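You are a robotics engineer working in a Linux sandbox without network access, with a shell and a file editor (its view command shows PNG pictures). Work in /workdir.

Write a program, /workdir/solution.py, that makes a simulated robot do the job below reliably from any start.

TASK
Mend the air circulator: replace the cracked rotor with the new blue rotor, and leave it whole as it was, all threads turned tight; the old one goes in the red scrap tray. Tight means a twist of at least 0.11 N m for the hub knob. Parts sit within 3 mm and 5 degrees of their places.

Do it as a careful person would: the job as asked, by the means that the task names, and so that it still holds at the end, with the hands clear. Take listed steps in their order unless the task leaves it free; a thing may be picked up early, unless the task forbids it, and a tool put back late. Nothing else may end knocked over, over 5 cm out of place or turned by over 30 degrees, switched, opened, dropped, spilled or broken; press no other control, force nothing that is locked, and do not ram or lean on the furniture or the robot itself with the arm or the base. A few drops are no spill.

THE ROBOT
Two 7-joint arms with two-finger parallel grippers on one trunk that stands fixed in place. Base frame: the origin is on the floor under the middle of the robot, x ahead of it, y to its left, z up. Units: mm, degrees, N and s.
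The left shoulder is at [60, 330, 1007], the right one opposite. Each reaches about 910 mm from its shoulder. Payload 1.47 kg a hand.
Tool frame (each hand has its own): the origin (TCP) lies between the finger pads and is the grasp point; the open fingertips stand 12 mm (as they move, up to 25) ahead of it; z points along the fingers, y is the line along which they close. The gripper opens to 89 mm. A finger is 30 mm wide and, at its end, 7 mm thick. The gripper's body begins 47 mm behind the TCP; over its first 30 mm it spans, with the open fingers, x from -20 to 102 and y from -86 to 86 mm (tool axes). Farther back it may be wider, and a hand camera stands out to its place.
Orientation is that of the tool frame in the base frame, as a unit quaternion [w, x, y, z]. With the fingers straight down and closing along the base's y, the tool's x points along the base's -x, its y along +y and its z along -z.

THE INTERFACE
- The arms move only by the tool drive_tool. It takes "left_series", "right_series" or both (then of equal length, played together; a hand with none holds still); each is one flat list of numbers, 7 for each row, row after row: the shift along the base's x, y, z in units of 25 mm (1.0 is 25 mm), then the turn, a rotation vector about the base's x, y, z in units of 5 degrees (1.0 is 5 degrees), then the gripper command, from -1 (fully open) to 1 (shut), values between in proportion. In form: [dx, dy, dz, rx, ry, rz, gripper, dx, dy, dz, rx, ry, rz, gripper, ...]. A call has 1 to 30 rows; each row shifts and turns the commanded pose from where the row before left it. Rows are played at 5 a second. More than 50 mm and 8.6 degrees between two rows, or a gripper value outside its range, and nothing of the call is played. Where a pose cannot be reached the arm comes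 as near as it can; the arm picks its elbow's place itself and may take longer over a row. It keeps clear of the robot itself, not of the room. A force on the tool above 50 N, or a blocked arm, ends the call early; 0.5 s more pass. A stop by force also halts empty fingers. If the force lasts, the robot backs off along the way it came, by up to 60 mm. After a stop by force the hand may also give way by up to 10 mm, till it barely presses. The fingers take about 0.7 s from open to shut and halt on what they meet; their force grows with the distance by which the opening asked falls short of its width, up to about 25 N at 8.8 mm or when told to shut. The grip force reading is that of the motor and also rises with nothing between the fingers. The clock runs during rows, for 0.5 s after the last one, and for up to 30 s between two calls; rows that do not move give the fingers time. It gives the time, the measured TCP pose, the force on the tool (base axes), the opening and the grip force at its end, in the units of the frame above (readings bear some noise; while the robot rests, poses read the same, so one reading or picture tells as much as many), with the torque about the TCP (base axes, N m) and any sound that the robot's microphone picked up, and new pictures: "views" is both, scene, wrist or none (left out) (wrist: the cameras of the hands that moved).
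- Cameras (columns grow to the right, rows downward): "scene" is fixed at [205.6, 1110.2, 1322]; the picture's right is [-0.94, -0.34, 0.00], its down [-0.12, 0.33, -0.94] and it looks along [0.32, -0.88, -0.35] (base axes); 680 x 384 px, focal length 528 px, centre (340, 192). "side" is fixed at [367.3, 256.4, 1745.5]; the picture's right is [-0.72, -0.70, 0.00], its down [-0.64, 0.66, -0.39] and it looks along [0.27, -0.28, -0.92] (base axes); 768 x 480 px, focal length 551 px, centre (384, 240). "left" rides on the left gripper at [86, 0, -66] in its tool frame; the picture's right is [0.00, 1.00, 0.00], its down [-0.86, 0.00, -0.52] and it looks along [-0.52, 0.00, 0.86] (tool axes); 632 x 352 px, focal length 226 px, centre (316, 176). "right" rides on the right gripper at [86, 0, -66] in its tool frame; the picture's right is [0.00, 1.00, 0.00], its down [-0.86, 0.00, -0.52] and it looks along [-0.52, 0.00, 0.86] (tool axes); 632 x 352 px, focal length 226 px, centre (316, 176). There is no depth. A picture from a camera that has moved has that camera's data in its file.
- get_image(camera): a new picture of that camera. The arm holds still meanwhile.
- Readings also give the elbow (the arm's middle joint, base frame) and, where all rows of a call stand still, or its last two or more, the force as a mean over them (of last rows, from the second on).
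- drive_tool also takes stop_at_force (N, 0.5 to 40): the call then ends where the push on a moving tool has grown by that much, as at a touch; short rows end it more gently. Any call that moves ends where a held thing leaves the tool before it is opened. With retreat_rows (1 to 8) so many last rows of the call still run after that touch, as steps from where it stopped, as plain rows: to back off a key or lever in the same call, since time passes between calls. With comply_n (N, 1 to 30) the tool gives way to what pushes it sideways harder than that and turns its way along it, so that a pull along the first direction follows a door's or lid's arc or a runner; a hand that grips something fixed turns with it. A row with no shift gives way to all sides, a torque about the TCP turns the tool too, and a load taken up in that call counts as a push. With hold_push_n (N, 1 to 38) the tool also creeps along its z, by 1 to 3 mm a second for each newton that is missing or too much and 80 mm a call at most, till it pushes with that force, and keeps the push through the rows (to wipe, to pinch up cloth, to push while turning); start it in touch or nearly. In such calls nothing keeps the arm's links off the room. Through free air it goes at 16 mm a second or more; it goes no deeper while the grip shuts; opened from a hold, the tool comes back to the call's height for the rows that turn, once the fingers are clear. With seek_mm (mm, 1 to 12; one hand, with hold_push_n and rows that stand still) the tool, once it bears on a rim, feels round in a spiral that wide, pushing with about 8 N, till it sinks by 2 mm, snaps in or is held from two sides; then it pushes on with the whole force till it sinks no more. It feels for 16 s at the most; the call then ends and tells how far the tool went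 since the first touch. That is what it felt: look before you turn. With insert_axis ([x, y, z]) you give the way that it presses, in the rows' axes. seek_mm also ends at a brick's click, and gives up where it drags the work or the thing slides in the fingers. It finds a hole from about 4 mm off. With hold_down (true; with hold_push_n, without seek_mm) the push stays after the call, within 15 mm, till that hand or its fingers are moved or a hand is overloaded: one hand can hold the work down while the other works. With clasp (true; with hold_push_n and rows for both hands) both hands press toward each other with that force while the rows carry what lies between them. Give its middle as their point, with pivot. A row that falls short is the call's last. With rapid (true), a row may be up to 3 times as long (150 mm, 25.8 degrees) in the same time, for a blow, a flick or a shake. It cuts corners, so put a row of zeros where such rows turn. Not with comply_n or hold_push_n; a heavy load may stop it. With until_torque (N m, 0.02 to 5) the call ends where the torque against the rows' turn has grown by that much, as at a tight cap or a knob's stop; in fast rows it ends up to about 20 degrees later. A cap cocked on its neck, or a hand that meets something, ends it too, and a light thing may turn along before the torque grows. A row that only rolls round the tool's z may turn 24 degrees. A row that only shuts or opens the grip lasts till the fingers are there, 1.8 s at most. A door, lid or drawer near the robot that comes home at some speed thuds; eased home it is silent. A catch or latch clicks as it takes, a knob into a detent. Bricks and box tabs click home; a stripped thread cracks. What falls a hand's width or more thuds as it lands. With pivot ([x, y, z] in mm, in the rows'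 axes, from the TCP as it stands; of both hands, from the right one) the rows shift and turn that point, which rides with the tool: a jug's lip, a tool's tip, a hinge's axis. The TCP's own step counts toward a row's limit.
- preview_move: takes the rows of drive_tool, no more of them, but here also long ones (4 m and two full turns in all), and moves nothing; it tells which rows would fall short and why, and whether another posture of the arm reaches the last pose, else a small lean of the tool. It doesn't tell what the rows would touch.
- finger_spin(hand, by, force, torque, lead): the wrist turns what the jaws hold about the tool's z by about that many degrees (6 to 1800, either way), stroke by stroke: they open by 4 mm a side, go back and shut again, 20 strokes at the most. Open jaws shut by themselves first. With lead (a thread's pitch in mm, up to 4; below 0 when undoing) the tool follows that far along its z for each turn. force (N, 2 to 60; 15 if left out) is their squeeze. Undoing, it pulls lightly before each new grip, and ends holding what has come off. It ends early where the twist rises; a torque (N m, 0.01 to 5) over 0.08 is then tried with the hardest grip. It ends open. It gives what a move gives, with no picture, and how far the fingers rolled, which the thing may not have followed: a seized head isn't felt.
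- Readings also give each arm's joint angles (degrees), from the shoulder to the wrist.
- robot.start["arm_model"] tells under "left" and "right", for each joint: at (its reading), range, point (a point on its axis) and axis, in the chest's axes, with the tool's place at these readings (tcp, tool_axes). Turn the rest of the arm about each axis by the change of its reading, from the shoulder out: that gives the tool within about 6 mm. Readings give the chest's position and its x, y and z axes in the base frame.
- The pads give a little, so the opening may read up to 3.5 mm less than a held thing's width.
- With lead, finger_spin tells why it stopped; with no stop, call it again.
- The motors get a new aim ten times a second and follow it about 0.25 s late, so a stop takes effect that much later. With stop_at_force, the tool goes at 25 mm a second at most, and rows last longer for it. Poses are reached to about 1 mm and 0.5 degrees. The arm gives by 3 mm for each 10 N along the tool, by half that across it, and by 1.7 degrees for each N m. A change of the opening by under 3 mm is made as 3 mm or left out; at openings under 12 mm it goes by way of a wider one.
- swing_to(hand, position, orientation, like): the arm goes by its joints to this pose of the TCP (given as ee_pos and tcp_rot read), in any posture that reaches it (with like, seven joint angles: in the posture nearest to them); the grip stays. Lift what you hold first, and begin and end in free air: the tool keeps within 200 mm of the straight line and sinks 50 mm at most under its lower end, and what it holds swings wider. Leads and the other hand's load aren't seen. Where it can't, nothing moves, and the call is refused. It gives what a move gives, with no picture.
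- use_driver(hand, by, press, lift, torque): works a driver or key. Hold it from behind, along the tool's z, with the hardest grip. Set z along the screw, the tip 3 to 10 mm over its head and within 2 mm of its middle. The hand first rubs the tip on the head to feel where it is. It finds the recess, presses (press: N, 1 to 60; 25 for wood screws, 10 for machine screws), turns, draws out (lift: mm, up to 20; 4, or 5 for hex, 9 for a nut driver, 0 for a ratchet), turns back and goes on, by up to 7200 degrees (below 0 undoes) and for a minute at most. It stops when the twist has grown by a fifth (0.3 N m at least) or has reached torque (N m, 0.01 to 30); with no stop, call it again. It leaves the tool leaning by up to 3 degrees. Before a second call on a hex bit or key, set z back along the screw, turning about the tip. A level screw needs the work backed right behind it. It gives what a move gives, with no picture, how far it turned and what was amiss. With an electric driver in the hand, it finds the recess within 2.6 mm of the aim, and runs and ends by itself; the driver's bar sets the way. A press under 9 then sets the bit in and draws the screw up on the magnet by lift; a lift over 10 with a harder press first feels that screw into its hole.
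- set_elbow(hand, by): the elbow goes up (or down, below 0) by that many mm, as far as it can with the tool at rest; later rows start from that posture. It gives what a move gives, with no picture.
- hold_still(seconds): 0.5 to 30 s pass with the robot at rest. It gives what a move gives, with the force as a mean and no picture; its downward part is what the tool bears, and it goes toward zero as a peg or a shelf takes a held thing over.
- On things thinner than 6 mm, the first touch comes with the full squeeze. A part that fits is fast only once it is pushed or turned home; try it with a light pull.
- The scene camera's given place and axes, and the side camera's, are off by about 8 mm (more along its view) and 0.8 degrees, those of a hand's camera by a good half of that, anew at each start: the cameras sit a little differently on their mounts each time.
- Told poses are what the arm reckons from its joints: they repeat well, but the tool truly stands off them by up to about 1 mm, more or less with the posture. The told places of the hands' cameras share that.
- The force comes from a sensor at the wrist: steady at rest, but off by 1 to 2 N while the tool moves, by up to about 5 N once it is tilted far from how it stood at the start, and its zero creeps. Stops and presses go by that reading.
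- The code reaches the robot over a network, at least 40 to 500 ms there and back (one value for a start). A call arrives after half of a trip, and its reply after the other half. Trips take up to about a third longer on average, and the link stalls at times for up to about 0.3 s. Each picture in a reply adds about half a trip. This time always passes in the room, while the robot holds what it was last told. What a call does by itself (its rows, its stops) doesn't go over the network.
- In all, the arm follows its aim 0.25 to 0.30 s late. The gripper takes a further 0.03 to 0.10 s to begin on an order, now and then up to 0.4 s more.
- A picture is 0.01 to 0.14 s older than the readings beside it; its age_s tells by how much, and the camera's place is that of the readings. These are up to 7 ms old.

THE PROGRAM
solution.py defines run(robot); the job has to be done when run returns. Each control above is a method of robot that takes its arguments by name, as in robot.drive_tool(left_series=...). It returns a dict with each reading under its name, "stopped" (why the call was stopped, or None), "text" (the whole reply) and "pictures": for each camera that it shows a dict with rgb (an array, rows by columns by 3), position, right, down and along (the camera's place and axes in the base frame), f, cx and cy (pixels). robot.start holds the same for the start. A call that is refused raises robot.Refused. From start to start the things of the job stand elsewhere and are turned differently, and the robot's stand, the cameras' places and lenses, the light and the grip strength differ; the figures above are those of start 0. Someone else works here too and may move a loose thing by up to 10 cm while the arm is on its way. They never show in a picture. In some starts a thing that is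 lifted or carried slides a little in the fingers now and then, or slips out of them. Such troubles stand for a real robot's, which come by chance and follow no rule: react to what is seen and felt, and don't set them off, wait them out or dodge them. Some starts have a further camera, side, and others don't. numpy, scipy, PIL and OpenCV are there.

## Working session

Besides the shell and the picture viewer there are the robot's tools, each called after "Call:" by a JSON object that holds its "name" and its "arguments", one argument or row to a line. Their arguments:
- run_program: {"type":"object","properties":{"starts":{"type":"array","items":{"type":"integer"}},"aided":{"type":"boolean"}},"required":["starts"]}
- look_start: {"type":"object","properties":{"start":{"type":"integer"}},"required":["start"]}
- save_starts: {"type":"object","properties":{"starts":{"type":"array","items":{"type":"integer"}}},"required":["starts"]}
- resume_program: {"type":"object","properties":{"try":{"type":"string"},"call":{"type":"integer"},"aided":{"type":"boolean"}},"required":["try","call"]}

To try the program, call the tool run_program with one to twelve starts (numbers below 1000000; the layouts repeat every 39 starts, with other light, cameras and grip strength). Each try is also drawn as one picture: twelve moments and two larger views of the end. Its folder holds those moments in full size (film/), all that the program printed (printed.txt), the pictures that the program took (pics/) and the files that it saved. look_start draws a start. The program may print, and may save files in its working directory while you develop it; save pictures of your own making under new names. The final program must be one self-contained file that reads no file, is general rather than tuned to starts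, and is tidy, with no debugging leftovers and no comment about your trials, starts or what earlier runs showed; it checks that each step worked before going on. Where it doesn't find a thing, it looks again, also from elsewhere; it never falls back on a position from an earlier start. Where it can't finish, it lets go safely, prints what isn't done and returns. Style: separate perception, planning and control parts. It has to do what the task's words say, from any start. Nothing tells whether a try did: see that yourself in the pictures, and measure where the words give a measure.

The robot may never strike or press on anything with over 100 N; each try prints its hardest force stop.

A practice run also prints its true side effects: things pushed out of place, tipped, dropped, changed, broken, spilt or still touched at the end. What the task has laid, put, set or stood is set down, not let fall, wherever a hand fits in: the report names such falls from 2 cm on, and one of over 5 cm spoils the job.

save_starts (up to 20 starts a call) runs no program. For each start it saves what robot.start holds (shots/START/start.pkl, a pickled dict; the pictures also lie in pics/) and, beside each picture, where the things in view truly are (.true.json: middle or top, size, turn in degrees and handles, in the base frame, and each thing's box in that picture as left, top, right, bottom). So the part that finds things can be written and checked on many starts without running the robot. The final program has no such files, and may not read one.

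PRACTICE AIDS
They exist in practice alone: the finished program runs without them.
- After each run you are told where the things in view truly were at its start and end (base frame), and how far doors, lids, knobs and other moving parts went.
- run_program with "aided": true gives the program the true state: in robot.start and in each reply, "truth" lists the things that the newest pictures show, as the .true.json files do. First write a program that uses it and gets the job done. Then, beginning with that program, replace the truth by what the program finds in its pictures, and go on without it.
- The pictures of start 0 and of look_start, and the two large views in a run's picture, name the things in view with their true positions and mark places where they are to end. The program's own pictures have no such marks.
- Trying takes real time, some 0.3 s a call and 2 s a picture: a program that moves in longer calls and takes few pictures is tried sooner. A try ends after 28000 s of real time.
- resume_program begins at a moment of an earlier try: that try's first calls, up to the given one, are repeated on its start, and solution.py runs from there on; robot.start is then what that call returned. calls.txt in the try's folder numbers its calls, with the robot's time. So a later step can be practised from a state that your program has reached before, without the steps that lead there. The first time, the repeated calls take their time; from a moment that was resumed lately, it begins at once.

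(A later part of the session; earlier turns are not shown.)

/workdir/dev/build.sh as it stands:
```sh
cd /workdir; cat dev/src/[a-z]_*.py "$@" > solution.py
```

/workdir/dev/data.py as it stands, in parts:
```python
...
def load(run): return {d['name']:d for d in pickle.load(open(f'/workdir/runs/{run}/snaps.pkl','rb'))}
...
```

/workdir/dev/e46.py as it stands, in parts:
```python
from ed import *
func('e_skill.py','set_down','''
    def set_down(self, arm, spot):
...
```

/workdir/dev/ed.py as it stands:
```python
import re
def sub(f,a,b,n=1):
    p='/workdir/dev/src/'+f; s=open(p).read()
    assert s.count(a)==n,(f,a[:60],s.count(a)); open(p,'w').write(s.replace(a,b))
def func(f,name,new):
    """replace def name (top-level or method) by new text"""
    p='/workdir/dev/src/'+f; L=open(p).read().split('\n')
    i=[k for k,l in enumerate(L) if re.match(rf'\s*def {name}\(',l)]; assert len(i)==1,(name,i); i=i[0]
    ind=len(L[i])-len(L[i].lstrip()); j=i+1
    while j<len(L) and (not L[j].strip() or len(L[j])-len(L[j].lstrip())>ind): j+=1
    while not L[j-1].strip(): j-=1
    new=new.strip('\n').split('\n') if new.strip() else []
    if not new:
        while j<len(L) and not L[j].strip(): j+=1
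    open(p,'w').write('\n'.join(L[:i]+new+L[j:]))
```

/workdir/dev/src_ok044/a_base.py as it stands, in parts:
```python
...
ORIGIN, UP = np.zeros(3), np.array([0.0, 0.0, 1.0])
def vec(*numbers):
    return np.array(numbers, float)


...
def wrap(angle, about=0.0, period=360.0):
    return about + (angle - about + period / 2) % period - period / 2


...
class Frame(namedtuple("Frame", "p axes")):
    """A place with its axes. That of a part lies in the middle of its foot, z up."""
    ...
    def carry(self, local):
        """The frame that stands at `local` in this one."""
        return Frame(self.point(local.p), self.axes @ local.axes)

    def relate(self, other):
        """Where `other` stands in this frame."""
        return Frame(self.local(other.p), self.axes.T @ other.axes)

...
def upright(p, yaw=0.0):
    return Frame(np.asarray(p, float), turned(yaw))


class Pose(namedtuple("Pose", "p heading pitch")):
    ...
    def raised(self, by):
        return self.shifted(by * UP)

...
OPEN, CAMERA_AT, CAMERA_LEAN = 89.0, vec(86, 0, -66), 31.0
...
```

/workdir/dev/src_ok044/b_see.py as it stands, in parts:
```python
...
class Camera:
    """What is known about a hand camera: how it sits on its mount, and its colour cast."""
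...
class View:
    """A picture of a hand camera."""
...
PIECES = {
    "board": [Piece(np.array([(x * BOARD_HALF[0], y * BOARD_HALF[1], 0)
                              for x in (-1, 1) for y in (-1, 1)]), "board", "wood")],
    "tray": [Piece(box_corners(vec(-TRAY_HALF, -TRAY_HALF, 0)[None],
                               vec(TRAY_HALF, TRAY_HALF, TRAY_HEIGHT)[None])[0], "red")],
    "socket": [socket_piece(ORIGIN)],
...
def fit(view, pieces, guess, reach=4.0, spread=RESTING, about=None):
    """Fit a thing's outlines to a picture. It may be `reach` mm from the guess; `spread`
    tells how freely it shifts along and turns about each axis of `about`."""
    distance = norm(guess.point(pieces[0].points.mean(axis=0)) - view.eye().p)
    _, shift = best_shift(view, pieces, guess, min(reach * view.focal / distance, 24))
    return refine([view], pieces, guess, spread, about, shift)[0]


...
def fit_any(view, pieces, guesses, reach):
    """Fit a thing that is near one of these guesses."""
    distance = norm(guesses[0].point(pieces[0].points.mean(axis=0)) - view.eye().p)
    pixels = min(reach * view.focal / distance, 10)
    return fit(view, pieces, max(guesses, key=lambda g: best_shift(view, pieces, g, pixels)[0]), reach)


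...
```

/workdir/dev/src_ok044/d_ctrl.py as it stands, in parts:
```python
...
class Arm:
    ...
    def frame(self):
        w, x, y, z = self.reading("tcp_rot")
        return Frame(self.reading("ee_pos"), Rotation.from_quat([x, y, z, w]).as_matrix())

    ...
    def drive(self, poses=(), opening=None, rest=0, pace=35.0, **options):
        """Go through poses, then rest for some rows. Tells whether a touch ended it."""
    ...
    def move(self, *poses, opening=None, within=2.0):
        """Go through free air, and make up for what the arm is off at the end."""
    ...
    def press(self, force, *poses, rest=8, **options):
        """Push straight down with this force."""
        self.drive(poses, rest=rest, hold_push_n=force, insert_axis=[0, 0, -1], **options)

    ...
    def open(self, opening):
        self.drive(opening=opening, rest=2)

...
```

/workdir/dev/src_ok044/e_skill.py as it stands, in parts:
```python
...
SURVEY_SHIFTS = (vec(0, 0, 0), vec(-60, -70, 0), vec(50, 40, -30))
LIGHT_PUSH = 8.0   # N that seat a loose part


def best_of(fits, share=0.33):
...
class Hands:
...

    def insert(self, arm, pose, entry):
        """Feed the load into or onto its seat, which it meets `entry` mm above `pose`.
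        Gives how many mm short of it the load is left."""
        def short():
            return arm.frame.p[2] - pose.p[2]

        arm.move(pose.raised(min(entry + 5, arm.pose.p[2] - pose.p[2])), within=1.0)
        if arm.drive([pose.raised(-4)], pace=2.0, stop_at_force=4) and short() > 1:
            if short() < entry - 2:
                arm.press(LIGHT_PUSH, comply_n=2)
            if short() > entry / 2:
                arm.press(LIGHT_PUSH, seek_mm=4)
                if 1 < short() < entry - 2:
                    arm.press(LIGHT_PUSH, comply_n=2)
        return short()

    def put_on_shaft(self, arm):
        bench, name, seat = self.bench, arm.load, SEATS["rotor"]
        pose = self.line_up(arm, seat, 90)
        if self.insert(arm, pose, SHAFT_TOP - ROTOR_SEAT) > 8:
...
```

Call:
{"name": "run_program", "arguments": {
  "starts": [1026,1027,1028,1029,1030,1031,1032,1033,1034,1035,1036,1037]
}}

```text
start 1026: the program ran to its end; ended at 893 s after 262 calls; force stops 0; side effects: none; picture: runs/045_start1026/film.png
truly, at the start (base frame, mm): circulator motor middle [555.0, -106.0, 807.0], turned -124.0 degrees; new blue rotor middle [462.0, 177.0, 757.0], turned -24.0 degrees; wire guard middle [555.0, -106.0, 878.0], turned -124.0 degrees; hub knob middle [543.0, -98.0, 873.0], turned -124.0 degrees; guard peg middle [629.0, -157.0, 858.0], turned -124.0 degrees; guard peg middle [551.0, 6.0, 858.0], turned -124.0 degrees; guard peg middle [450.0, -143.0, 858.0], turned -124.0 degrees; cracked rotor middle [543.0, -98.0, 847.0], turned -124.0 degrees; scrap top [661.0, 319.0, 746.0], turned -91.0 degrees; blue job board middle [586.0, -15.0, 743.0], turned -91.0 degrees; red scrap tray middle [661.0, 319.0, 758.0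], turned -91.0 degrees
truly, at the end (base frame, mm): circulator motor middle [556.0, -106.0, 807.0], turned -125.0 degrees; new blue rotor middle [545.0, -98.0, 847.0], turned -35.0 degrees; wire guard middle [556.0, -106.0, 878.0], turned -124.0 degrees; hub knob middle [544.0, -98.0, 873.0], turned -135.0 degrees; guard peg middle [630.0, -157.0, 858.0], turned -123.0 degrees; guard peg middle [552.0, 6.0, 858.0], turned -118.0 degrees; guard peg middle [450.0, -143.0, 858.0], turned -125.0 degrees; cracked rotor middle [661.0, 319.0, 761.0], turned -80.0 degrees; scrap top [661.0, 319.0, 746.0], turned -91.0 degrees
fit the new rotor: the new rotor does not go down the shaft
The circulator is mended.

start 1027: the program ran to its end; ended at 1028 s after 314 calls; force stops 0; side effects: none; picture: runs/045_start1027/film.png
truly, at the start (base frame, mm): circulator motor middle [613.0, -233.0, 807.0], turned -77.0 degrees; new blue rotor middle [501.0, 183.0, 757.0], turned 66.0 degrees; wire guard middle [613.0, -233.0, 878.0], turned -77.0 degrees; hub knob middle [599.0, -236.0, 873.0], turned -77.0 degrees; guard peg middle [700.0, -212.0, 858.0], turned -77.0 degrees; guard peg middle [528.0, -161.0, 858.0], turned -77.0 degrees; guard peg middle [569.0, -336.0, 858.0], turned -77.0 degrees; cracked rotor middle [599.0, -236.0, 847.0], turned -77.0 degrees; scrap top [703.0, 297.0, 746.0], turned -90.0 degrees; blue job board middle [632.0, -37.0, 743.0], turned -90.0 degrees
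truly, at the end (base frame, mm): circulator motor middle [611.0, -234.0, 807.0], turned -77.0 degrees; new blue rotor middle [598.0, -237.0, 847.0], turned 13.0 degrees; wire guard middle [611.0, -234.0, 878.0], turned -77.0 degrees; hub knob middle [598.0, -237.0, 873.0], turned -80.0 degrees; guard peg middle [699.0, -214.0, 858.0], turned 102.0 degrees; guard peg middle [527.0, -162.0, 858.0], turned -90.0 degrees; guard peg middle [568.0, -337.0, 858.0], turned -72.0 degrees; cracked rotor middle [704.0, 296.0, 761.0], turned -32.0 degrees; scrap top [704.0, 297.0, 746.0], turned -90.0 degrees
The circulator is mended.

start 1028: the program ran to its end; ended at 939 s after 272 calls; force stops 0; side effects: none; picture: runs/045_start1028/film.png
truly, at the start (base frame, mm): circulator motor middle [591.0, -115.0, 807.0], turned -95.0 degrees; new blue rotor middle [466.0, 221.0, 757.0], turned 110.0 degrees; wire guard middle [591.0, -115.0, 878.0], turned -95.0 degrees; hub knob middle [577.0, -113.0, 873.0], turned -95.0 degrees; guard peg middle [681.0, -123.0, 858.0], turned -95.0 degrees; guard peg middle [534.0, -19.0, 858.0], turned -95.0 degrees; guard peg middle [517.0, -198.0, 858.0], turned -95.0 degrees; cracked rotor middle [577.0, -113.0, 847.0], turned -95.0 degrees; scrap top [665.0, 293.0, 746.0], turned -91.0 degrees; blue job board middle [587.0, -41.0, 743.0], turned -91.0 degrees; red scrap tray middle [665.0, 293.0, 758.0], turned -91.0 degrees
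truly, at the end (base frame, mm): circulator motor middle [590.0, -116.0, 807.0], turned -95.0 degrees; new blue rotor middle [576.0, -114.0, 847.0], turned 85.0 degrees; wire guard middle [590.0, -115.0, 878.0], turned -95.0 degrees; hub knob middle [576.0, -115.0, 873.0], turned -104.0 degrees; guard peg middle [680.0, -124.0, 858.0], turned -98.0 degrees; guard peg middle [532.0, -21.0, 858.0], turned -95.0 degrees; guard peg middle [517.0, -200.0, 858.0], turned -96.0 degrees; cracked rotor middle [665.0, 293.0, 761.0], turned -110.0 degrees; scrap top [665.0, 293.0, 746.0], turned -91.0 degrees
truly, parts that move: brown carton back bottom flap turns from 90 (shut) to 0 (open) degrees: 0 at the start, 0 to 0 on the way, 0 at the end; brown carton front bottom flap turns from 90 (shut) to 0 (open) degrees: 0 at the start, 0 to 0 on the way, 0 at the end
The circulator is mended.

start 1029: the program ran to its end; ended at 980 s after 304 calls; force stops 0; side effects: none; picture: runs/045_start1029/film.png
truly, at the start (base frame, mm): circulator motor middle [657.0, -255.0, 807.0], turned -94.0 degrees; new blue rotor middle [616.0, 113.0, 757.0], turned -90.0 degrees; wire guard middle [657.0, -255.0, 878.0], turned -94.0 degrees; hub knob middle [643.0, -254.0, 873.0], turned -94.0 degrees; guard peg middle [746.0, -261.0, 858.0], turned -94.0 degrees; guard peg middle [597.0, -161.0, 858.0], turned -94.0 degrees; guard peg middle [585.0, -341.0, 858.0], turned -94.0 degrees; cracked rotor middle [643.0, -254.0, 847.0], turned -94.0 degrees; scrap top [768.0, 276.0, 746.0], turned -90.0 degrees
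truly, at the end (base frame, mm): circulator motor middle [657.0, -255.0, 807.0], turned -94.0 degrees; new blue rotor middle [643.0, -254.0, 847.0], turned -94.0 degrees; wire guard middle [657.0, -255.0, 878.0], turned -94.0 degrees; hub knob middle [643.0, -254.0, 873.0], turned -90.0 degrees; guard peg middle [747.0, -261.0, 858.0], turned 89.0 degrees; guard peg middle [597.0, -161.0, 858.0], turned -102.0 degrees; guard peg middle [586.0, -341.0, 858.0], turned -94.0 degrees; cracked rotor middle [769.0, 276.0, 761.0], turned -108.0 degrees; scrap top [769.0, 276.0, 746.0], turned -90.0 degrees
The circulator is mended.

start 1030: the program ran to its end; ended at 847 s after 254 calls; force stops 0; side effects: none; picture: runs/045_start1030/film.png
truly, at the start (base frame, mm): circulator motor middle [593.0, -49.0, 807.0], turned -60.0 degrees; new blue rotor middle [507.0, 194.0, 757.0], turned -91.0 degrees; wire guard middle [593.0, -49.0, 878.0], turned -60.0 degrees; hub knob middle [581.0, -56.0, 873.0], turned -60.0 degrees; guard peg middle [671.0, -4.0, 858.0], turned -60.0 degrees; guard peg middle [491.0, -5.0, 858.0], turned -60.0 degrees; guard peg middle [581.0, -160.0, 858.0], turned -60.0 degrees; cracked rotor middle [581.0, -56.0, 847.0], turned -60.0 degrees; scrap top [661.0, 355.0, 746.0], turned -91.0 degrees; blue job board middle [587.0, 21.0, 743.0], turned -91.0 degrees; red scrap tray middle [661.0, 355.0, 758.0], turned -91.0 degrees
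truly, at the end (base frame, mm): circulator motor middle [593.0, -49.0, 807.0], turned -59.0 degrees; new blue rotor middle [581.0, -56.0, 847.0], turned -149.0 degrees; wire guard middle [592.0, -49.0, 878.0], turned -59.0 degrees; hub knob middle [581.0, -56.0, 873.0], turned -179.0 degrees; guard peg middle [670.0, -3.0, 858.0], turned -59.0 degrees; guard peg middle [490.0, -5.0, 858.0], turned -56.0 degrees; guard peg middle [582.0, -160.0, 858.0], turned -60.0 degrees; cracked rotor middle [662.0, 355.0, 761.0], turned -30.0 degrees; scrap top [661.0, 355.0, 746.0], turned -91.0 degrees
The circulator is mended.

start 1031: the program ran to its end; ended at 891 s after 269 calls; force stops 0; side effects: none; picture: runs/045_start1031/film.png
truly, at the start (base frame, mm): circulator motor middle [664.0, -140.0, 807.0], turned -139.0 degrees; new blue rotor middle [618.0, 112.0, 757.0], turned -90.0 degrees; wire guard middle [664.0, -140.0, 878.0], turned -139.0 degrees; hub knob middle [654.0, -130.0, 873.0], turned -139.0 degrees; guard peg middle [723.0, -208.0, 858.0], turned -139.0 degrees; guard peg middle [688.0, -32.0, 858.0], turned -139.0 degrees; guard peg middle [552.0, -150.0, 858.0], turned -139.0 degrees; cracked rotor middle [654.0, -130.0, 847.0], turned -139.0 degrees; scrap top [770.0, 275.0, 746.0], turned -90.0 degrees
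truly, at the end (base frame, mm): circulator motor middle [664.0, -144.0, 807.0], turned -139.0 degrees; new blue rotor middle [655.0, -133.0, 847.0], turned -139.0 degrees; wire guard middle [663.0, -145.0, 878.0], turned -139.0 degrees; hub knob middle [654.0, -134.0, 873.0], turned -142.0 degrees; guard peg middle [723.0, -212.0, 858.0], turned -142.0 degrees; guard peg middle [688.0, -35.0, 858.0], turned -146.0 degrees; guard peg middle [552.0, -154.0, 858.0], turned -122.0 degrees; cracked rotor middle [770.0, 272.0, 761.0], turned -64.0 degrees; scrap top [770.0, 275.0, 746.0], turned -90.0 degrees
fit the guard: the guard is not where it was
The circulator is mended.

start 1032: the program ran to its end; ended at 928 s after 276 calls; force stops 0; side effects: none; picture: runs/045_start1032/film.png
truly, at the start (base frame, mm): circulator motor middle [452.0, -127.0, 807.0], turned -41.0 degrees; new blue rotor middle [365.0, 191.0, 757.0], turned -177.0 degrees; wire guard middle [452.0, -127.0, 878.0], turned -41.0 degrees; hub knob middle [443.0, -137.0, 873.0], turned -41.0 degrees; guard peg middle [510.0, -58.0, 858.0], turned -41.0 degrees; guard peg middle [340.0, -118.0, 858.0], turned -41.0 degrees; guard peg middle [477.0, -235.0, 858.0], turned -41.0 degrees; cracked rotor middle [443.0, -137.0, 847.0], turned -41.0 degrees; scrap top [559.0, 309.0, 746.0], turned -91.0 degrees; blue job board middle [484.0, -25.0, 743.0], turned -91.0 degrees; red scrap tray middle [559.0, 309.0, 758.0], turned -91.0 degrees
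truly, at the end (base frame, mm): circulator motor middle [451.0, -126.0, 807.0], turned -40.0 degrees; new blue rotor middle [442.0, -136.0, 847.0], turned 140.0 degrees; wire guard middle [452.0, -127.0, 878.0], turned -40.0 degrees; hub knob middle [442.0, -137.0, 873.0], turned -44.0 degrees; guard peg middle [509.0, -57.0, 858.0], turned -25.0 degrees; guard peg middle [340.0, -118.0, 858.0], turned -45.0 degrees; guard peg middle [477.0, -235.0, 858.0], turned -39.0 degrees; cracked rotor middle [560.0, 309.0, 761.0], turned 6.0 degrees; scrap top [559.0, 309.0, 746.0], turned -91.0 degrees; red scrap tray middle [559.0, 309.0, 758.0], turned -91.0 degrees
The circulator is mended.

start 1033: the program ran to its end; ended at 865 s after 255 calls; force stops 0; side effects: none; picture: runs/045_start1033/film.png
truly, at the start (base frame, mm): circulator motor middle [586.0, -71.0, 807.0], turned -93.0 degrees; new blue rotor middle [553.0, 127.0, 757.0], turned -91.0 degrees; wire guard middle [586.0, -71.0, 878.0], turned -93.0 degrees; hub knob middle [572.0, -71.0, 873.0], turned -93.0 degrees; guard peg middle [676.0, -76.0, 858.0], turned -93.0 degrees; guard peg middle [525.0, 22.0, 858.0], turned -93.0 degrees; guard peg middle [516.0, -158.0, 858.0], turned -93.0 degrees; cracked rotor middle [572.0, -71.0, 847.0], turned -93.0 degrees; scrap top [707.0, 288.0, 746.0], turned -91.0 degrees; red scrap tray middle [707.0, 288.0, 758.0], turned -91.0 degrees; blue job board middle [633.0, -46.0, 743.0], turned -91.0 degrees
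truly, at the end (base frame, mm): circulator motor middle [585.0, -72.0, 807.0], turned -92.0 degrees; new blue rotor middle [572.0, -71.0, 847.0], turned -92.0 degrees; wire guard middle [586.0, -71.0, 878.0], turned -92.0 degrees; hub knob middle [571.0, -71.0, 873.0], turned -80.0 degrees; guard peg middle [675.0, -75.0, 858.0], turned -100.0 degrees; guard peg middle [523.0, 21.0, 858.0], turned -94.0 degrees; guard peg middle [516.0, -159.0, 858.0], turned -94.0 degrees; cracked rotor middle [709.0, 287.0, 761.0], turned -47.0 degrees; scrap top [707.0, 288.0, 746.0], turned -91.0 degrees
The circulator is mended.

start 1034: the program ran to its end; ended at 925 s after 277 calls; force stops 0; side effects: none; picture: runs/045_start1034/film.png
truly, at the start (base frame, mm): circulator motor middle [501.0, -210.0, 807.0], turned -87.0 degrees; new blue rotor middle [414.0, 128.0, 757.0], turned -90.0 degrees; wire guard middle [501.0, -210.0, 878.0], turned -87.0 degrees; hub knob middle [487.0, -210.0, 873.0], turned -87.0 degrees; guard peg middle [591.0, -205.0, 858.0], turned -87.0 degrees; guard peg middle [431.0, -123.0, 858.0], turned -87.0 degrees; guard peg middle [440.0, -303.0, 858.0], turned -87.0 degrees; cracked rotor middle [487.0, -210.0, 847.0], turned -87.0 degrees; scrap top [566.0, 291.0, 746.0], turned -90.0 degrees; blue job board middle [496.0, -44.0, 743.0], turned -90.0 degrees; circulator leaflet middle [784.0, 46.0, 863.0], turned -95.0 degrees; red scrap tray middle [566.0, 291.0, 758.0], turned -90.0 degrees
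truly, at the end (base frame, mm): circulator motor middle [502.0, -211.0, 807.0], turned -88.0 degrees; new blue rotor middle [488.0, -211.0, 847.0], turned -87.0 degrees; wire guard middle [501.0, -210.0, 878.0], turned -88.0 degrees; hub knob middle [488.0, -211.0, 873.0], turned -92.0 degrees; guard peg middle [592.0, -207.0, 858.0], turned -88.0 degrees; guard peg middle [433.0, -123.0, 858.0], turned -88.0 degrees; guard peg middle [440.0, -303.0, 858.0], turned -90.0 degrees; cracked rotor middle [566.0, 291.0, 761.0], turned -148.0 degrees; scrap top [566.0, 291.0, 746.0], turned -90.0 degrees; red scrap tray middle [566.0, 291.0, 758.0], turned -90.0 degrees
The circulator is mended.

start 1035: the program ran to its end; ended at 927 s after 270 calls; force stops 0; side effects: none; picture: runs/045_start1035/film.png
truly, at the start (base frame, mm): circulator motor middle [712.0, -155.0, 807.0], turned -94.0 degrees; new blue rotor middle [549.0, 80.0, 757.0], turned -165.0 degrees; wire guard middle [712.0, -155.0, 878.0], turned -94.0 degrees; hub knob middle [698.0, -154.0, 873.0], turned -94.0 degrees; guard peg middle [802.0, -160.0, 858.0], turned -94.0 degrees; guard peg middle [652.0, -61.0, 858.0], turned -94.0 degrees; guard peg middle [641.0, -241.0, 858.0], turned -94.0 degrees; cracked rotor middle [698.0, -154.0, 847.0], turned -94.0 degrees; scrap top [751.0, 236.0, 746.0], turned -89.0 degrees
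truly, at the end (base frame, mm): circulator motor middle [711.0, -156.0, 807.0], turned -94.0 degrees; new blue rotor middle [698.0, -154.0, 847.0], turned 176.0 degrees; wire guard middle [711.0, -155.0, 878.0], turned -94.0 degrees; hub knob middle [697.0, -155.0, 873.0], turned -105.0 degrees; guard peg middle [801.0, -161.0, 858.0], turned -95.0 degrees; guard peg middle [651.0, -62.0, 858.0], turned -94.0 degrees; guard peg middle [640.0, -241.0, 858.0], turned -93.0 degrees; cracked rotor middle [751.0, 235.0, 761.0], turned -34.0 degrees; scrap top [751.0, 235.0, 746.0], turned -89.0 degrees
The circulator is mended.

start 1036: the program ran to its end; ended at 909 s after 286 calls; force stops 0; side effects: none; picture: runs/045_start1036/film.png
truly, at the start (base frame, mm): circulator motor middle [713.0, -150.0, 807.0], turned -70.0 degrees; new blue rotor middle [562.0, 192.0, 757.0], turned 80.0 degrees; wire guard middle [713.0, -150.0, 878.0], turned -70.0 degrees; hub knob middle [700.0, -155.0, 873.0], turned -70.0 degrees; guard peg middle [798.0, -118.0, 858.0], turned -70.0 degrees; guard peg middle [620.0, -88.0, 858.0], turned -70.0 degrees; guard peg middle [683.0, -257.0, 858.0], turned -70.0 degrees; cracked rotor middle [700.0, -155.0, 847.0], turned -70.0 degrees; scrap top [765.0, 280.0, 746.0], turned -91.0 degrees
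truly, at the end (base frame, mm): circulator motor middle [711.0, -150.0, 807.0], turned -69.0 degrees; new blue rotor middle [699.0, -155.0, 847.0], turned 9.0 degrees; wire guard middle [712.0, -150.0, 878.0], turned -69.0 degrees; guard peg middle [795.0, -118.0, 858.0], turned -70.0 degrees; guard peg middle [618.0, -89.0, 858.0], turned -66.0 degrees; guard peg middle [682.0, -257.0, 858.0], turned -70.0 degrees; cracked rotor middle [765.0, 279.0, 761.0], turned 36.0 degrees; scrap top [765.0, 280.0, 746.0], turned -91.0 degrees
screw the knob tight: the knob does not take its thread
The circulator is mended.

start 1037: the program ran to its end; ended at 832 s after 262 calls; force stops 0; side effects: none; picture: runs/045_start1037/film.png
truly, at the start (base frame, mm): circulator motor middle [477.0, -162.0, 807.0], turned -131.0 degrees; new blue rotor middle [418.0, 112.0, 757.0], turned -90.0 degrees; wire guard middle [477.0, -162.0, 878.0], turned -131.0 degrees; hub knob middle [467.0, -153.0, 873.0], turned -131.0 degrees; guard peg middle [545.0, -222.0, 858.0], turned -131.0 degrees; guard peg middle [487.0, -51.0, 858.0], turned -131.0 degrees; guard peg middle [368.0, -186.0, 858.0], turned -131.0 degrees; cracked rotor middle [467.0, -153.0, 847.0], turned -131.0 degrees; scrap top [570.0, 275.0, 746.0], turned -90.0 degrees; blue job board middle [500.0, -60.0, 743.0], turned -90.0 degrees; red scrap tray middle [570.0, 275.0, 758.0], turned -90.0 degrees
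truly, at the end (base frame, mm): circulator motor middle [478.0, -162.0, 807.0], turned -132.0 degrees; new blue rotor middle [468.0, -152.0, 847.0], turned -132.0 degrees; wire guard middle [479.0, -162.0, 878.0], turned -132.0 degrees; hub knob middle [468.0, -153.0, 873.0], turned -135.0 degrees; guard peg middle [545.0, -223.0, 859.0], turned -153.0 degrees; guard peg middle [490.0, -51.0, 858.0], turned -132.0 degrees; guard peg middle [369.0, -185.0, 858.0], turned -132.0 degrees; cracked rotor middle [571.0, 274.0, 761.0], turned -87.0 degrees; scrap top [570.0, 275.0, 746.0], turned -90.0 degrees
fit the guard: the guard is not where it was
The circulator is mended.
```

```bash
cd /workdir; md5sum solution.py; ls runs/045_start1036 runs/045_start1036/pics | head -80; head -5 runs/045_start1036/calls.txt | cut -c1-250; grep -n "finger_spin\|get_image" runs/045_start1036/calls.txt | cut -c1-200 | tail -40
```

```text
c29dbdd79fe3bf6474c9f5549f51781c  solution.py
runs/045_start1036:
calls.txt
film
film.png
pics
printed.txt
solution.py

runs/045_start1036/pics:
000_left.json
000_left.png
000_right.json
000_right.png
000_scene.json
000_scene.png
000_side.json
000_side.png
002_right.json
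002_right.png
005_left.json
005_left.png
007_right.json
007_right.png
011_right.json
011_right.png
014_right.json
014_right.png
016_right.json
016_right.png
020_right.json
020_right.png
022_right.json
022_right.png
033_right.json
033_right.png
042_right.json
042_right.png
056_right.json
056_right.png
067_right.json
067_right.png
081_right.json
081_right.png
090_right.json
090_right.png
103_right.json
103_right.png
111_right.json
111_right.png
117_right.json
117_right.png
122_right.json
122_right.png
136_right.json
136_right.png
141_right.json
141_right.png
146_right.json
146_right.png
153_right.json
153_right.png
159_right.json
159_right.png
163_right.json
163_right.png
170_right.json
170_right.png
177_right.json
177_right.png
181_right.json
181_right.png
189_right.json
189_right.png
198_right.json
198_right.png
214_right.json
214_right.png
217_right.json
217_right.png
224_right.json
1 4.0 s swing_to
2 4.0 s get_image
3 7.3 s swing_to
4 7.4 s get_image
5 9.1 s swing_to
71:71 150.3 s get_image
82:82 176.0 s get_image
89:89 187.4 s get_image
94:94 193.8 s get_image
98:98 201.4 s get_image
102:102 281.1 s finger_spin
103:103 357.1 s finger_spin
104:104 402.3 s finger_spin
109:109 416.6 s get_image
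114:114 423.0 s get_image
118:118 434.6 s get_image
125:125 445.6 s get_image
130:130 451.6 s get_image
134:134 459.6 s get_image
141:141 471.6 s get_image
147:147 482.9 s get_image
151:151 491.5 s get_image
158:158 504.3 s get_image
167:167 521.3 s get_image
173:173 593.7 s finger_spin
174:174 656.4 s finger_spin
175:175 692.2 s finger_spin
179:179 696.6 s get_image
182:182 702.9 s get_image
189:189 713.8 s get_image
195:195 721.1 s get_image
199:199 730.3 s get_image
206:206 742.0 s get_image
220:220 782.4 s get_image
227:227 795.0 s get_image
240:240 817.4 s get_image
247:247 829.5 s get_image
260:260 856.3 s get_image
262:262 860.5 s get_image
264:264 864.5 s get_image
267:267 872.7 s get_image
269:269 876.7 s get_image
272:272 883.8 s get_image
279:279 896.6 s get_image
284:284 902.5 s get_image
```

```bash
cd /workdir && grep -n "finger_spin\|seek_mm" runs/045_start1026/calls.txt | cut -c1-260; ls runs/045_start1026/pics | tr '\n' ' '
```

```text
96:96 283.4 s finger_spin
97:97 359.1 s finger_spin
98:98 404.2 s finger_spin
177:177 627.9 s finger_spin
178:178 689.5 s finger_spin
179:179 723.9 s finger_spin
000_left.json 000_left.png 000_right.json 000_right.png 000_scene.json 000_scene.png 000_side.json 000_side.png 002_right.json 002_right.png 005_left.json 005_left.png 007_right.json 007_right.png 011_right.json 011_right.png 014_right.json 014_right.png 016_right.json 016_right.png 020_right.json 020_right.png 022_right.json 022_right.png 033_right.json 033_right.png 042_right.json 042_right.png 057_right.json 057_right.png 066_right.json 066_right.png 078_right.json 078_right.png 086_right.json 086_right.png 097_right.json 097_right.png 105_right.json 105_right.png 110_right.json 110_right.png 115_right.json 115_right.png 128_right.json 128_right.png 133_right.json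 133_right.png 138_left.json 138_left.png 140_left.json 140_left.png 142_left.json 142_left.png 145_left.json 145_left.png 148_left.json 148_left.png 151_left.json 151_left.png 159_left.json 159_left.png 164_left.json 164_left.png 169_right.json 169_right.png 177_right.json 177_right.png 184_right.json 184_right.png 191_right.json 191_right.png 195_right.json 195_right.png 202_right.json 202_right.png 218_right.json 218_right.png 221_right.json 221_right.png 228_right.json 228_right.png 234_right.json 234_right.png 239_right.json 239_right.png 246_right.json 246_right.png 259_right.json 259_right.png 267_right.json 267_right.png 281_right.json 281_right.png 288_right.json 288_right.png 
```

```bash
cd /workdir && python - <<'EOF'
import cv2,numpy as np
def sheet(run,names,f,n=2):
    ims=[]
    for k in names:
        im=cv2.imread(f'runs/{run}/pics/{k}_right.png'); cv2.putText(im,k,(5,22),0,.7,(0,255,255),2); ims.append(im)
    cv2.imwrite(f,np.vstack([np.hstack(ims[i:i+n]) for i in range(0,len(ims),n)]))
sheet('045_start1036',['181','189','198','214','217','224'],'dev/m1.png')
sheet('045_start1026',['169','177','184','191'],'dev/m2.png')
EOF
sed -n 140,180p runs/045_start1026/calls.txt | tr '\n' ';'
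```

```text
140 498.7 s get_image;141 500.3 s drive_tool;142 501.9 s drive_tool;143 503.8 s drive_tool;144 505.4 s drive_tool;145 507.8 s drive_tool;146 511.0 s drive_tool;147 511.2 s get_image;148 512.9 s drive_tool;149 514.3 s drive_tool;150 516.5 s drive_tool;151 518.9 s drive_tool;152 520.5 s drive_tool;153 522.1 s drive_tool;154 522.4 s get_image;155 524.1 s drive_tool;156 525.5 s drive_tool;157 531.6 s drive_tool;158 533.0 s drive_tool;159 534.4 s drive_tool;160 534.7 s get_image;161 536.8 s drive_tool;162 539.9 s drive_tool;163 542.0 s drive_tool;164 542.3 s get_image;165 543.9 s drive_tool;166 545.9 s drive_tool;167 547.2 s drive_tool;168 549.0 s drive_tool;169 551.2 s drive_tool;170 553.6 s drive_tool;171 553.9 s get_image;172 555.5 s drive_tool;173 556.9 s drive_tool;174 559.0 s drive_tool;175 563.0 s drive_tool;176 564.7 s drive_tool;177 627.9 s finger_spin;178 689.5 s finger_spin;179 723.9 s finger_spin;180 725.1 s drive_tool;
```

View /workdir/dev/m1.png

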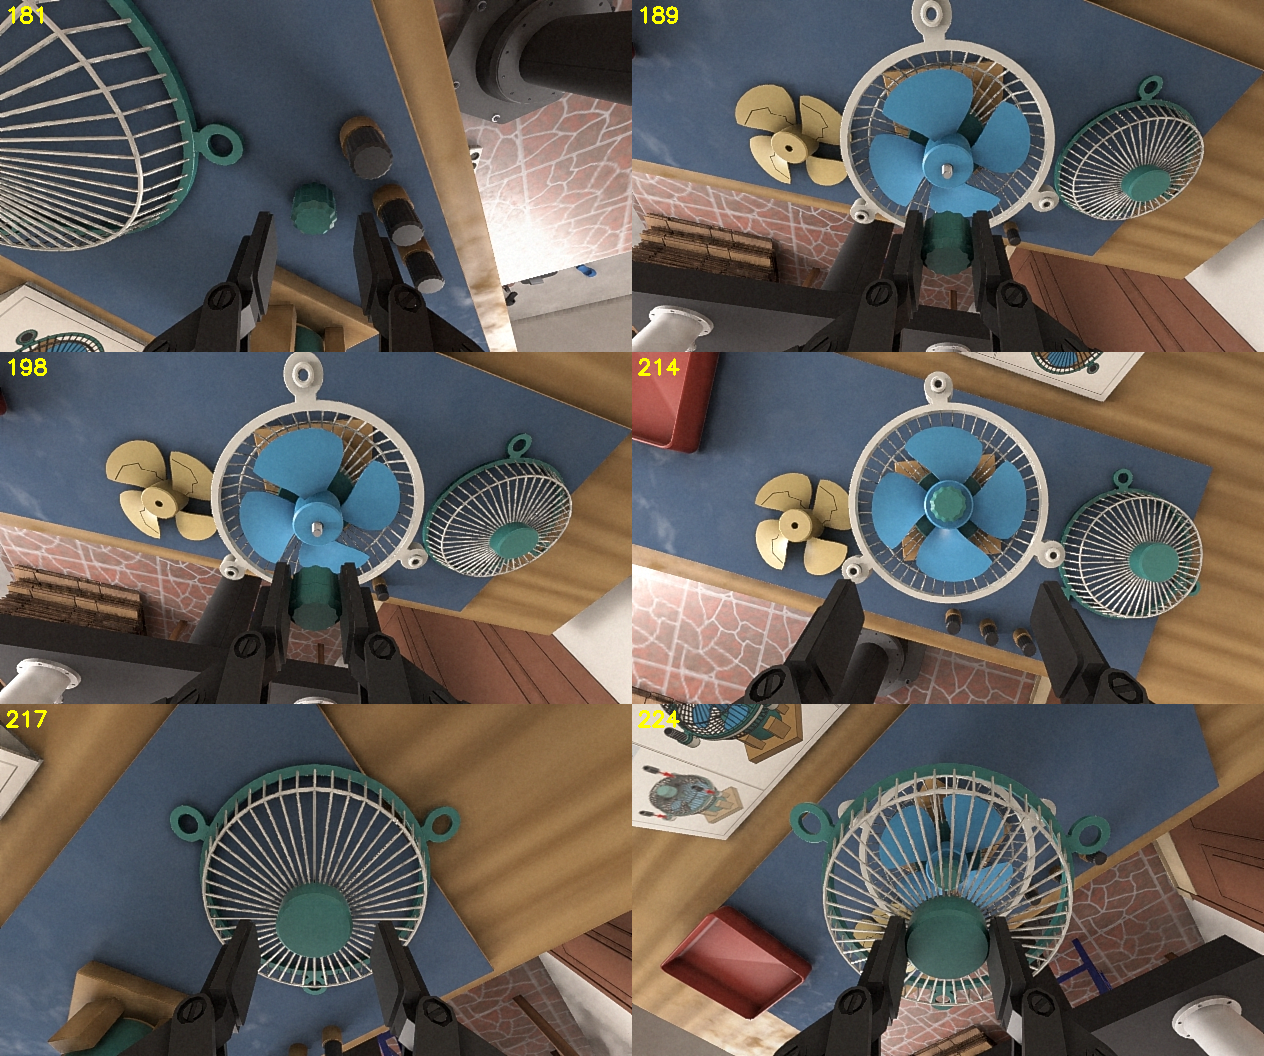

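View /workdir/dev/m2.png

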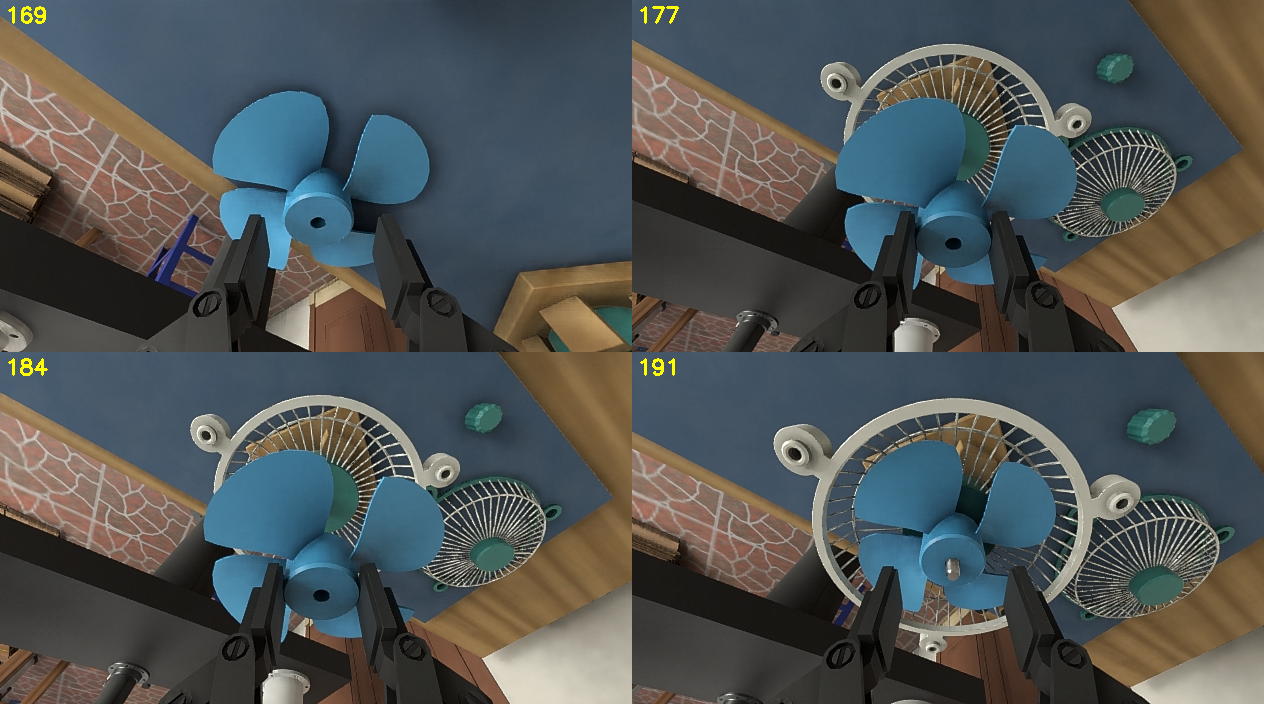

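```bash
cd /workdir && cat > solution.py <<'EOF'
def run(robot):
    def show(tag, r):
        print(tag, r["time"], r["right_ee_pos"], r["right_contact_force"], r["right_width"], r.get("stopped"))
    show("resumed", robot.start)
    for k in range(3):
        show("press", robot.drive_tool(right_series=[0, 0, 0, 0, 0, 0, 1] * 8, hold_push_n=8.0, insert_axis=[0, 0, -1], comply_n=2))
EOF
python - <<'EOF'
import json
print(json.load(open('/workdir/runs/045_start1026/pics/191_right.json')))
EOF
```

```text
{'position': [615.8, -48.2, 969.7], 'right': [0.5657, -0.8246, 0.0033], 'down': [-0.7117, -0.4861, 0.5072], 'along': [-0.4167, -0.2893, -0.8618], 'f': 226.2, 'cx': 316.0, 'cy': 176.0, 'age_s': 0.042}
```

Call:
{"name": "resume_program", "arguments": {
  "try": "045_start1026",
  "call": 150
}}

```text
start 1026: the program ran to its end; ended at 524 s after 3 calls; force stops 0; side effects: wf rotor is still touched; picture: runs/046_start1026/film.png
truly, at the start (base frame, mm): circulator motor middle [555.0, -106.0, 807.0], turned -124.0 degrees; new blue rotor middle [462.0, 177.0, 757.0], turned -24.0 degrees; wire guard middle [555.0, -106.0, 878.0], turned -124.0 degrees; hub knob middle [543.0, -98.0, 873.0], turned -124.0 degrees; guard peg middle [629.0, -157.0, 858.0], turned -124.0 degrees; guard peg middle [551.0, 6.0, 858.0], turned -124.0 degrees; guard peg middle [450.0, -143.0, 858.0], turned -124.0 degrees; cracked rotor middle [543.0, -98.0, 847.0], turned -124.0 degrees; scrap top [661.0, 319.0, 746.0], turned -91.0 degrees; blue job board middle [586.0, -15.0, 743.0], turned -91.0 degrees; red scrap tray middle [661.0, 319.0, 758.0], turned -91.0 degrees
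truly, at the end (base frame, mm): circulator motor middle [555.0, -106.0, 807.0], turned -125.0 degrees; new blue rotor middle [544.0, -98.0, 847.0], turned -35.0 degrees; wire guard middle [608.0, -343.0, 770.0], turned -124.0 degrees; hub knob middle [700.0, -208.0, 753.0], turned -164.0 degrees; guard peg middle [450.0, -163.0, 760.0], turned 172.0 degrees; guard peg middle [448.0, -212.0, 760.0], turned 81.0 degrees; guard peg middle [447.0, -263.0, 760.0], turned -135.0 degrees; cracked rotor middle [661.0, 319.0, 761.0], turned -80.0 degrees; scrap top [661.0, 319.0, 746.0], turned -91.0 degrees; blue job board middle [586.0, -15.0, 743.0], turned -91.0 degrees; circulator leaflet middle [886.0, 58.0, 863.0], turned -88.0 degrees
resumed 516.5 [545.0, -97.3, 915.5] [0.0, 0.2, -0.5] 41.3 stopped in row 7 (right hand): the force on the tool changed by as much as was asked; the commanded pose now lies on the row's line, as far along as the tool got
press 518.9 [544.8, -97.2, 889.8] [0.4, 0.3, -0.3] 41.3 None
press 521.2 [544.9, -97.5, 876.6] [-1.0, -0.6, 6.3] 41.3 None
press 523.6 [544.8, -97.5, 876.6] [0.0, -0.3, 8.5] 41.3 None
```

```bash
cd /workdir && sh dev/build.sh && md5sum solution.py
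```

```text
c29dbdd79fe3bf6474c9f5549f51781c  solution.py
```

```bash
cd /workdir/dev && cat > e48.py <<'EOF'
from ed import *
func('e_skill.py','insert','''
    def insert(self, arm, pose, entry):
        """Feed the load into or onto its seat, which it meets `entry` mm above `pose`.
        Gives how many mm short of it the load is left."""
        def short():
            return arm.frame.p[2] - pose.p[2]

        def push_on():
            if 1 < short() < entry - 2:
                arm.press(LIGHT_PUSH, rest=8 + int(short() / CREEP), comply_n=2)

        arm.move(pose.raised(min(entry + 5, arm.pose.p[2] - pose.p[2])), within=1.0)
        if arm.drive([pose.raised(-4)], pace=2.0, stop_at_force=4) and short() > 1:
            push_on()
            if short() > entry / 2:
                arm.press(LIGHT_PUSH, seek_mm=4)
                push_on()
        return short()
''')
sub('e_skill.py','''LIGHT_PUSH = 8.0   # N that seat a loose part
''','''LIGHT_PUSH = 8.0   # N that seat a loose part
CREEP = 3.2        # mm that a pushing hand goes in one row through free air
''')
EOF
python e48.py; cd /workdir; sed -n 156,176p runs/045_start1036/calls.txt | tr '\n' ';'; cat > solution.py <<'EOF'
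def run(robot):
    r = robot.start
    print(r["time"], r["right_ee_pos"], r["right_tcp_rot"], r["right_contact_force"], r["right_moment"], r["right_width"], r.get("stopped"))
EOF
```

```text
156 499.6 s drive_tool;157 504.3 s drive_tool;158 504.3 s get_image;159 505.9 s drive_tool;160 507.1 s drive_tool;161 509.3 s drive_tool;162 513.1 s drive_tool;163 514.8 s drive_tool;164 516.0 s drive_tool;165 520.0 s drive_tool;166 521.2 s drive_tool;167 521.3 s get_image;168 522.8 s drive_tool;169 524.0 s drive_tool;170 525.8 s drive_tool;171 529.7 s drive_tool;172 531.4 s drive_tool;173 593.7 s finger_spin;174 656.4 s finger_spin;175 692.2 s finger_spin;176 693.3 s drive_tool;
```

Call:
{"name": "resume_program", "arguments": {
  "try": "045_start1036",
  "call": 162
}}

```text
start 1036: the program ran to its end; ended at 513 s after 0 calls; force stops 0; side effects: wf knob is still touched; picture: runs/047_start1036/film.png
truly, at the start (base frame, mm): circulator motor middle [713.0, -150.0, 807.0], turned -70.0 degrees; new blue rotor middle [562.0, 192.0, 757.0], turned 80.0 degrees; wire guard middle [713.0, -150.0, 878.0], turned -70.0 degrees; hub knob middle [700.0, -155.0, 873.0], turned -70.0 degrees; guard peg middle [798.0, -118.0, 858.0], turned -70.0 degrees; guard peg middle [620.0, -88.0, 858.0], turned -70.0 degrees; guard peg middle [683.0, -257.0, 858.0], turned -70.0 degrees; cracked rotor middle [700.0, -155.0, 847.0], turned -70.0 degrees; scrap top [765.0, 280.0, 746.0], turned -91.0 degrees
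truly, at the end (base frame, mm): circulator motor middle [712.0, -150.0, 807.0], turned -70.0 degrees; new blue rotor middle [699.0, -155.0, 847.0], turned 21.0 degrees; wire guard middle [716.0, -400.0, 770.0], turned -70.0 degrees; hub knob middle [703.0, -153.0, 884.0], turned -170.0 degrees; guard peg middle [554.0, -202.0, 760.0], turned 0.0 degrees; guard peg middle [552.0, -303.0, 760.0], turned -34.0 degrees; guard peg middle [553.0, -253.0, 760.0], turned -174.0 degrees; cracked rotor middle [625.0, 25.0, 757.0], turned -55.0 degrees; scrap top [765.0, 280.0, 746.0], turned -91.0 degrees; blue job board middle [691.0, -54.0, 743.0], turned -91.0 degrees; circulator leaflet middle [1000.0, -113.0, 863.0], turned -92.0 degrees
513.1 [702.8, -153.7, 898.7] [0.001, -0.673, 0.74, -0.002] [-0.9, -1.2, 4.9] [-0.01, 0.07, -0.02] 26.7 None
```

Call:
{"name": "resume_program", "arguments": {
  "try": "045_start1036",
  "call": 171
}}

```text
start 1036: the program ran to its end; ended at 530 s after 0 calls; force stops 0; side effects: wf knob is still touched; picture: runs/048_start1036/film.png
truly, at the start (base frame, mm): circulator motor middle [713.0, -150.0, 807.0], turned -70.0 degrees; new blue rotor middle [562.0, 192.0, 757.0], turned 80.0 degrees; wire guard middle [713.0, -150.0, 878.0], turned -70.0 degrees; hub knob middle [700.0, -155.0, 873.0], turned -70.0 degrees; guard peg middle [798.0, -118.0, 858.0], turned -70.0 degrees; guard peg middle [620.0, -88.0, 858.0], turned -70.0 degrees; guard peg middle [683.0, -257.0, 858.0], turned -70.0 degrees; cracked rotor middle [700.0, -155.0, 847.0], turned -70.0 degrees; scrap top [765.0, 280.0, 746.0], turned -91.0 degrees
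truly, at the end (base frame, mm): circulator motor middle [712.0, -150.0, 807.0], turned -69.0 degrees; new blue rotor middle [698.0, -155.0, 847.0], turned 21.0 degrees; wire guard middle [716.0, -400.0, 770.0], turned -70.0 degrees; hub knob middle [699.0, -155.0, 880.0], turned -170.0 degrees; guard peg middle [554.0, -202.0, 760.0], turned 0.0 degrees; guard peg middle [552.0, -303.0, 760.0], turned -34.0 degrees; guard peg middle [553.0, -253.0, 760.0], turned -174.0 degrees; cracked rotor middle [625.0, 25.0, 757.0], turned -55.0 degrees; scrap top [765.0, 280.0, 746.0], turned -91.0 degrees; blue job board middle [691.0, -54.0, 743.0], turned -91.0 degrees; circulator leaflet middle [1000.0, -113.0, 863.0], turned -92.0 degrees
529.9 [698.6, -156.1, 895.0] [-0.001, -0.677, 0.736, 0.003] [-4.4, -2.1, 4.2] [0.0, 0.1, 0.01] 26.7 None
```

Call:
{"name": "resume_program", "arguments": {
  "try": "045_start1036",
  "call": 175
}}

```text
start 1036: the program ran to its end; ended at 699 s after 0 calls; force stops 0; side effects: none; picture: runs/049_start1036/film.png
truly, at the start (base frame, mm): circulator motor middle [713.0, -150.0, 807.0], turned -70.0 degrees; new blue rotor middle [562.0, 192.0, 757.0], turned 80.0 degrees; wire guard middle [713.0, -150.0, 878.0], turned -70.0 degrees; hub knob middle [700.0, -155.0, 873.0], turned -70.0 degrees; guard peg middle [798.0, -118.0, 858.0], turned -70.0 degrees; guard peg middle [620.0, -88.0, 858.0], turned -70.0 degrees; guard peg middle [683.0, -257.0, 858.0], turned -70.0 degrees; cracked rotor middle [700.0, -155.0, 847.0], turned -70.0 degrees; scrap top [765.0, 280.0, 746.0], turned -91.0 degrees
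truly, at the end (base frame, mm): circulator motor middle [712.0, -150.0, 807.0], turned -70.0 degrees; new blue rotor middle [699.0, -155.0, 847.0], turned 21.0 degrees; wire guard middle [716.0, -400.0, 770.0], turned -70.0 degrees; hub knob middle [699.0, -155.0, 873.0], turned -101.0 degrees; guard peg middle [554.0, -202.0, 760.0], turned 0.0 degrees; guard peg middle [552.0, -303.0, 760.0], turned -34.0 degrees; guard peg middle [553.0, -253.0, 760.0], turned -174.0 degrees; cracked rotor middle [625.0, 25.0, 757.0], turned -55.0 degrees; scrap top [765.0, 280.0, 746.0], turned -91.0 degrees; blue job board middle [691.0, -54.0, 743.0], turned -91.0 degrees; circulator leaflet middle [1000.0, -113.0, 863.0], turned -92.0 degrees
699.4 [698.8, -154.6, 889.3] [0.0, 0.968, 0.251, 0.006] [0.2, -0.3, -0.9] [0.05, 0.04, -0.03] 41.5 the twist at the wrist rose to the torque asked for
```

```bash
cd /workdir && sh dev/build.sh && md5sum solution.py
```

```text
56a655590f10aadd70af701b7aacca39  solution.py
```

```bash
cd /workdir/dev && export OMP_NUM_THREADS=1 OPENBLAS_NUM_THREADS=1 && cat > yw.py <<'EOF'
from data import *
import json,os
run=sys.argv[1]; fan=upright(vec(float(sys.argv[2]),float(sys.argv[3]),742),float(sys.argv[4])+90)
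for f in sorted(glob.glob(f'/workdir/runs/{run}/pics/*_right.png')):
    k=os.path.basename(f)[:3]
    if int(k)<int(sys.argv[5]): continue
    d=json.load(open(f[:-3]+'json')); d['rgb']=cv2.imread(f)[...,::-1]
    eye=Frame(np.array(d['position']),np.array([d['right'],d['down'],d['along']]).T)
    cam=Frame(CAMERA_AT,np.array([[0,1,0],[-.857,0,-.515],[-.515,0,.857]]).T)
    tool=eye.carry(cam.relate(Frame(ORIGIN,np.eye(3))))
    v=View(d,Camera(),tool,50)
    try:
        m=fit(v,PIECES['motor'],fan,10,vec(20,20,20,.02,.02,10))
        r=fit_any(v,PIECES['new rotor'],[upright(m.frame.p+90*UP,m.frame.yaw+t) for t in range(-45,45,3)],3)
        print(k,f'motor {m.share:.2f} yaw {m.frame.yaw-90:.1f} rotor {r.share:.2f}/{r.count} rel {wrap(r.frame.yaw-m.frame.yaw,0,90):.1f}')
    except Exception as e: print(k,'-')
EOF
python yw.py 045_start1036 699 -155 -70 170; sed -n 176,200p ../runs/045_start1036/calls.txt | tr '\n' ';'
```

```text
170 motor 0.45 yaw -69.8 rotor 0.07/25 rel -7.0
177 motor 0.36 yaw -70.2 rotor 0.67/276 rel 0.5
181 motor 0.00 yaw -70.0 rotor 0.00/0 rel -45.0
189 motor 0.70 yaw -70.2 rotor 0.70/288 rel 0.6
198 motor 0.70 yaw -70.2 rotor 0.67/266 rel 0.7
214 motor 0.75 yaw -70.3 rotor 0.79/318 rel -11.7
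217 motor 0.00 yaw -70.0 rotor 0.00/0 rel -45.0
224 motor 0.40 yaw -70.0 rotor 0.37/129 rel -12.4
230 motor 0.11 yaw -70.1 rotor 0.05/22 rel 25.0
235 motor 0.00 yaw -70.0 rotor 0.00/0 rel -45.0
242 motor 0.66 yaw -69.8 rotor 0.07/24 rel 42.6
257 motor 0.00 yaw -70.0 rotor 0.00/0 rel -45.0
264 motor 0.65 yaw -68.5 rotor 0.16/51 rel -19.2
278 motor 0.17 yaw -74.9 rotor 0.35/13 rel 30.7
285 motor 0.33 yaw -69.6 rotor 0.07/14 rel 33.0
176 693.3 s drive_tool;177 694.7 s drive_tool;178 696.6 s drive_tool;179 696.6 s get_image;180 700.8 s drive_tool;181 702.9 s drive_tool;182 702.9 s get_image;183 704.3 s drive_tool;184 706.0 s drive_tool;185 707.4 s drive_tool;186 708.8 s drive_tool;187 711.1 s drive_tool;188 713.7 s drive_tool;189 713.8 s get_image;190 715.2 s drive_tool;191 716.5 s drive_tool;192 718.6 s drive_tool;193 719.8 s drive_tool;194 721.1 s drive_tool;195 721.1 s get_image;196 724.7 s drive_tool;197 728.2 s drive_tool;198 730.2 s drive_tool;199 730.3 s get_image;200 731.6 s drive_tool;
```

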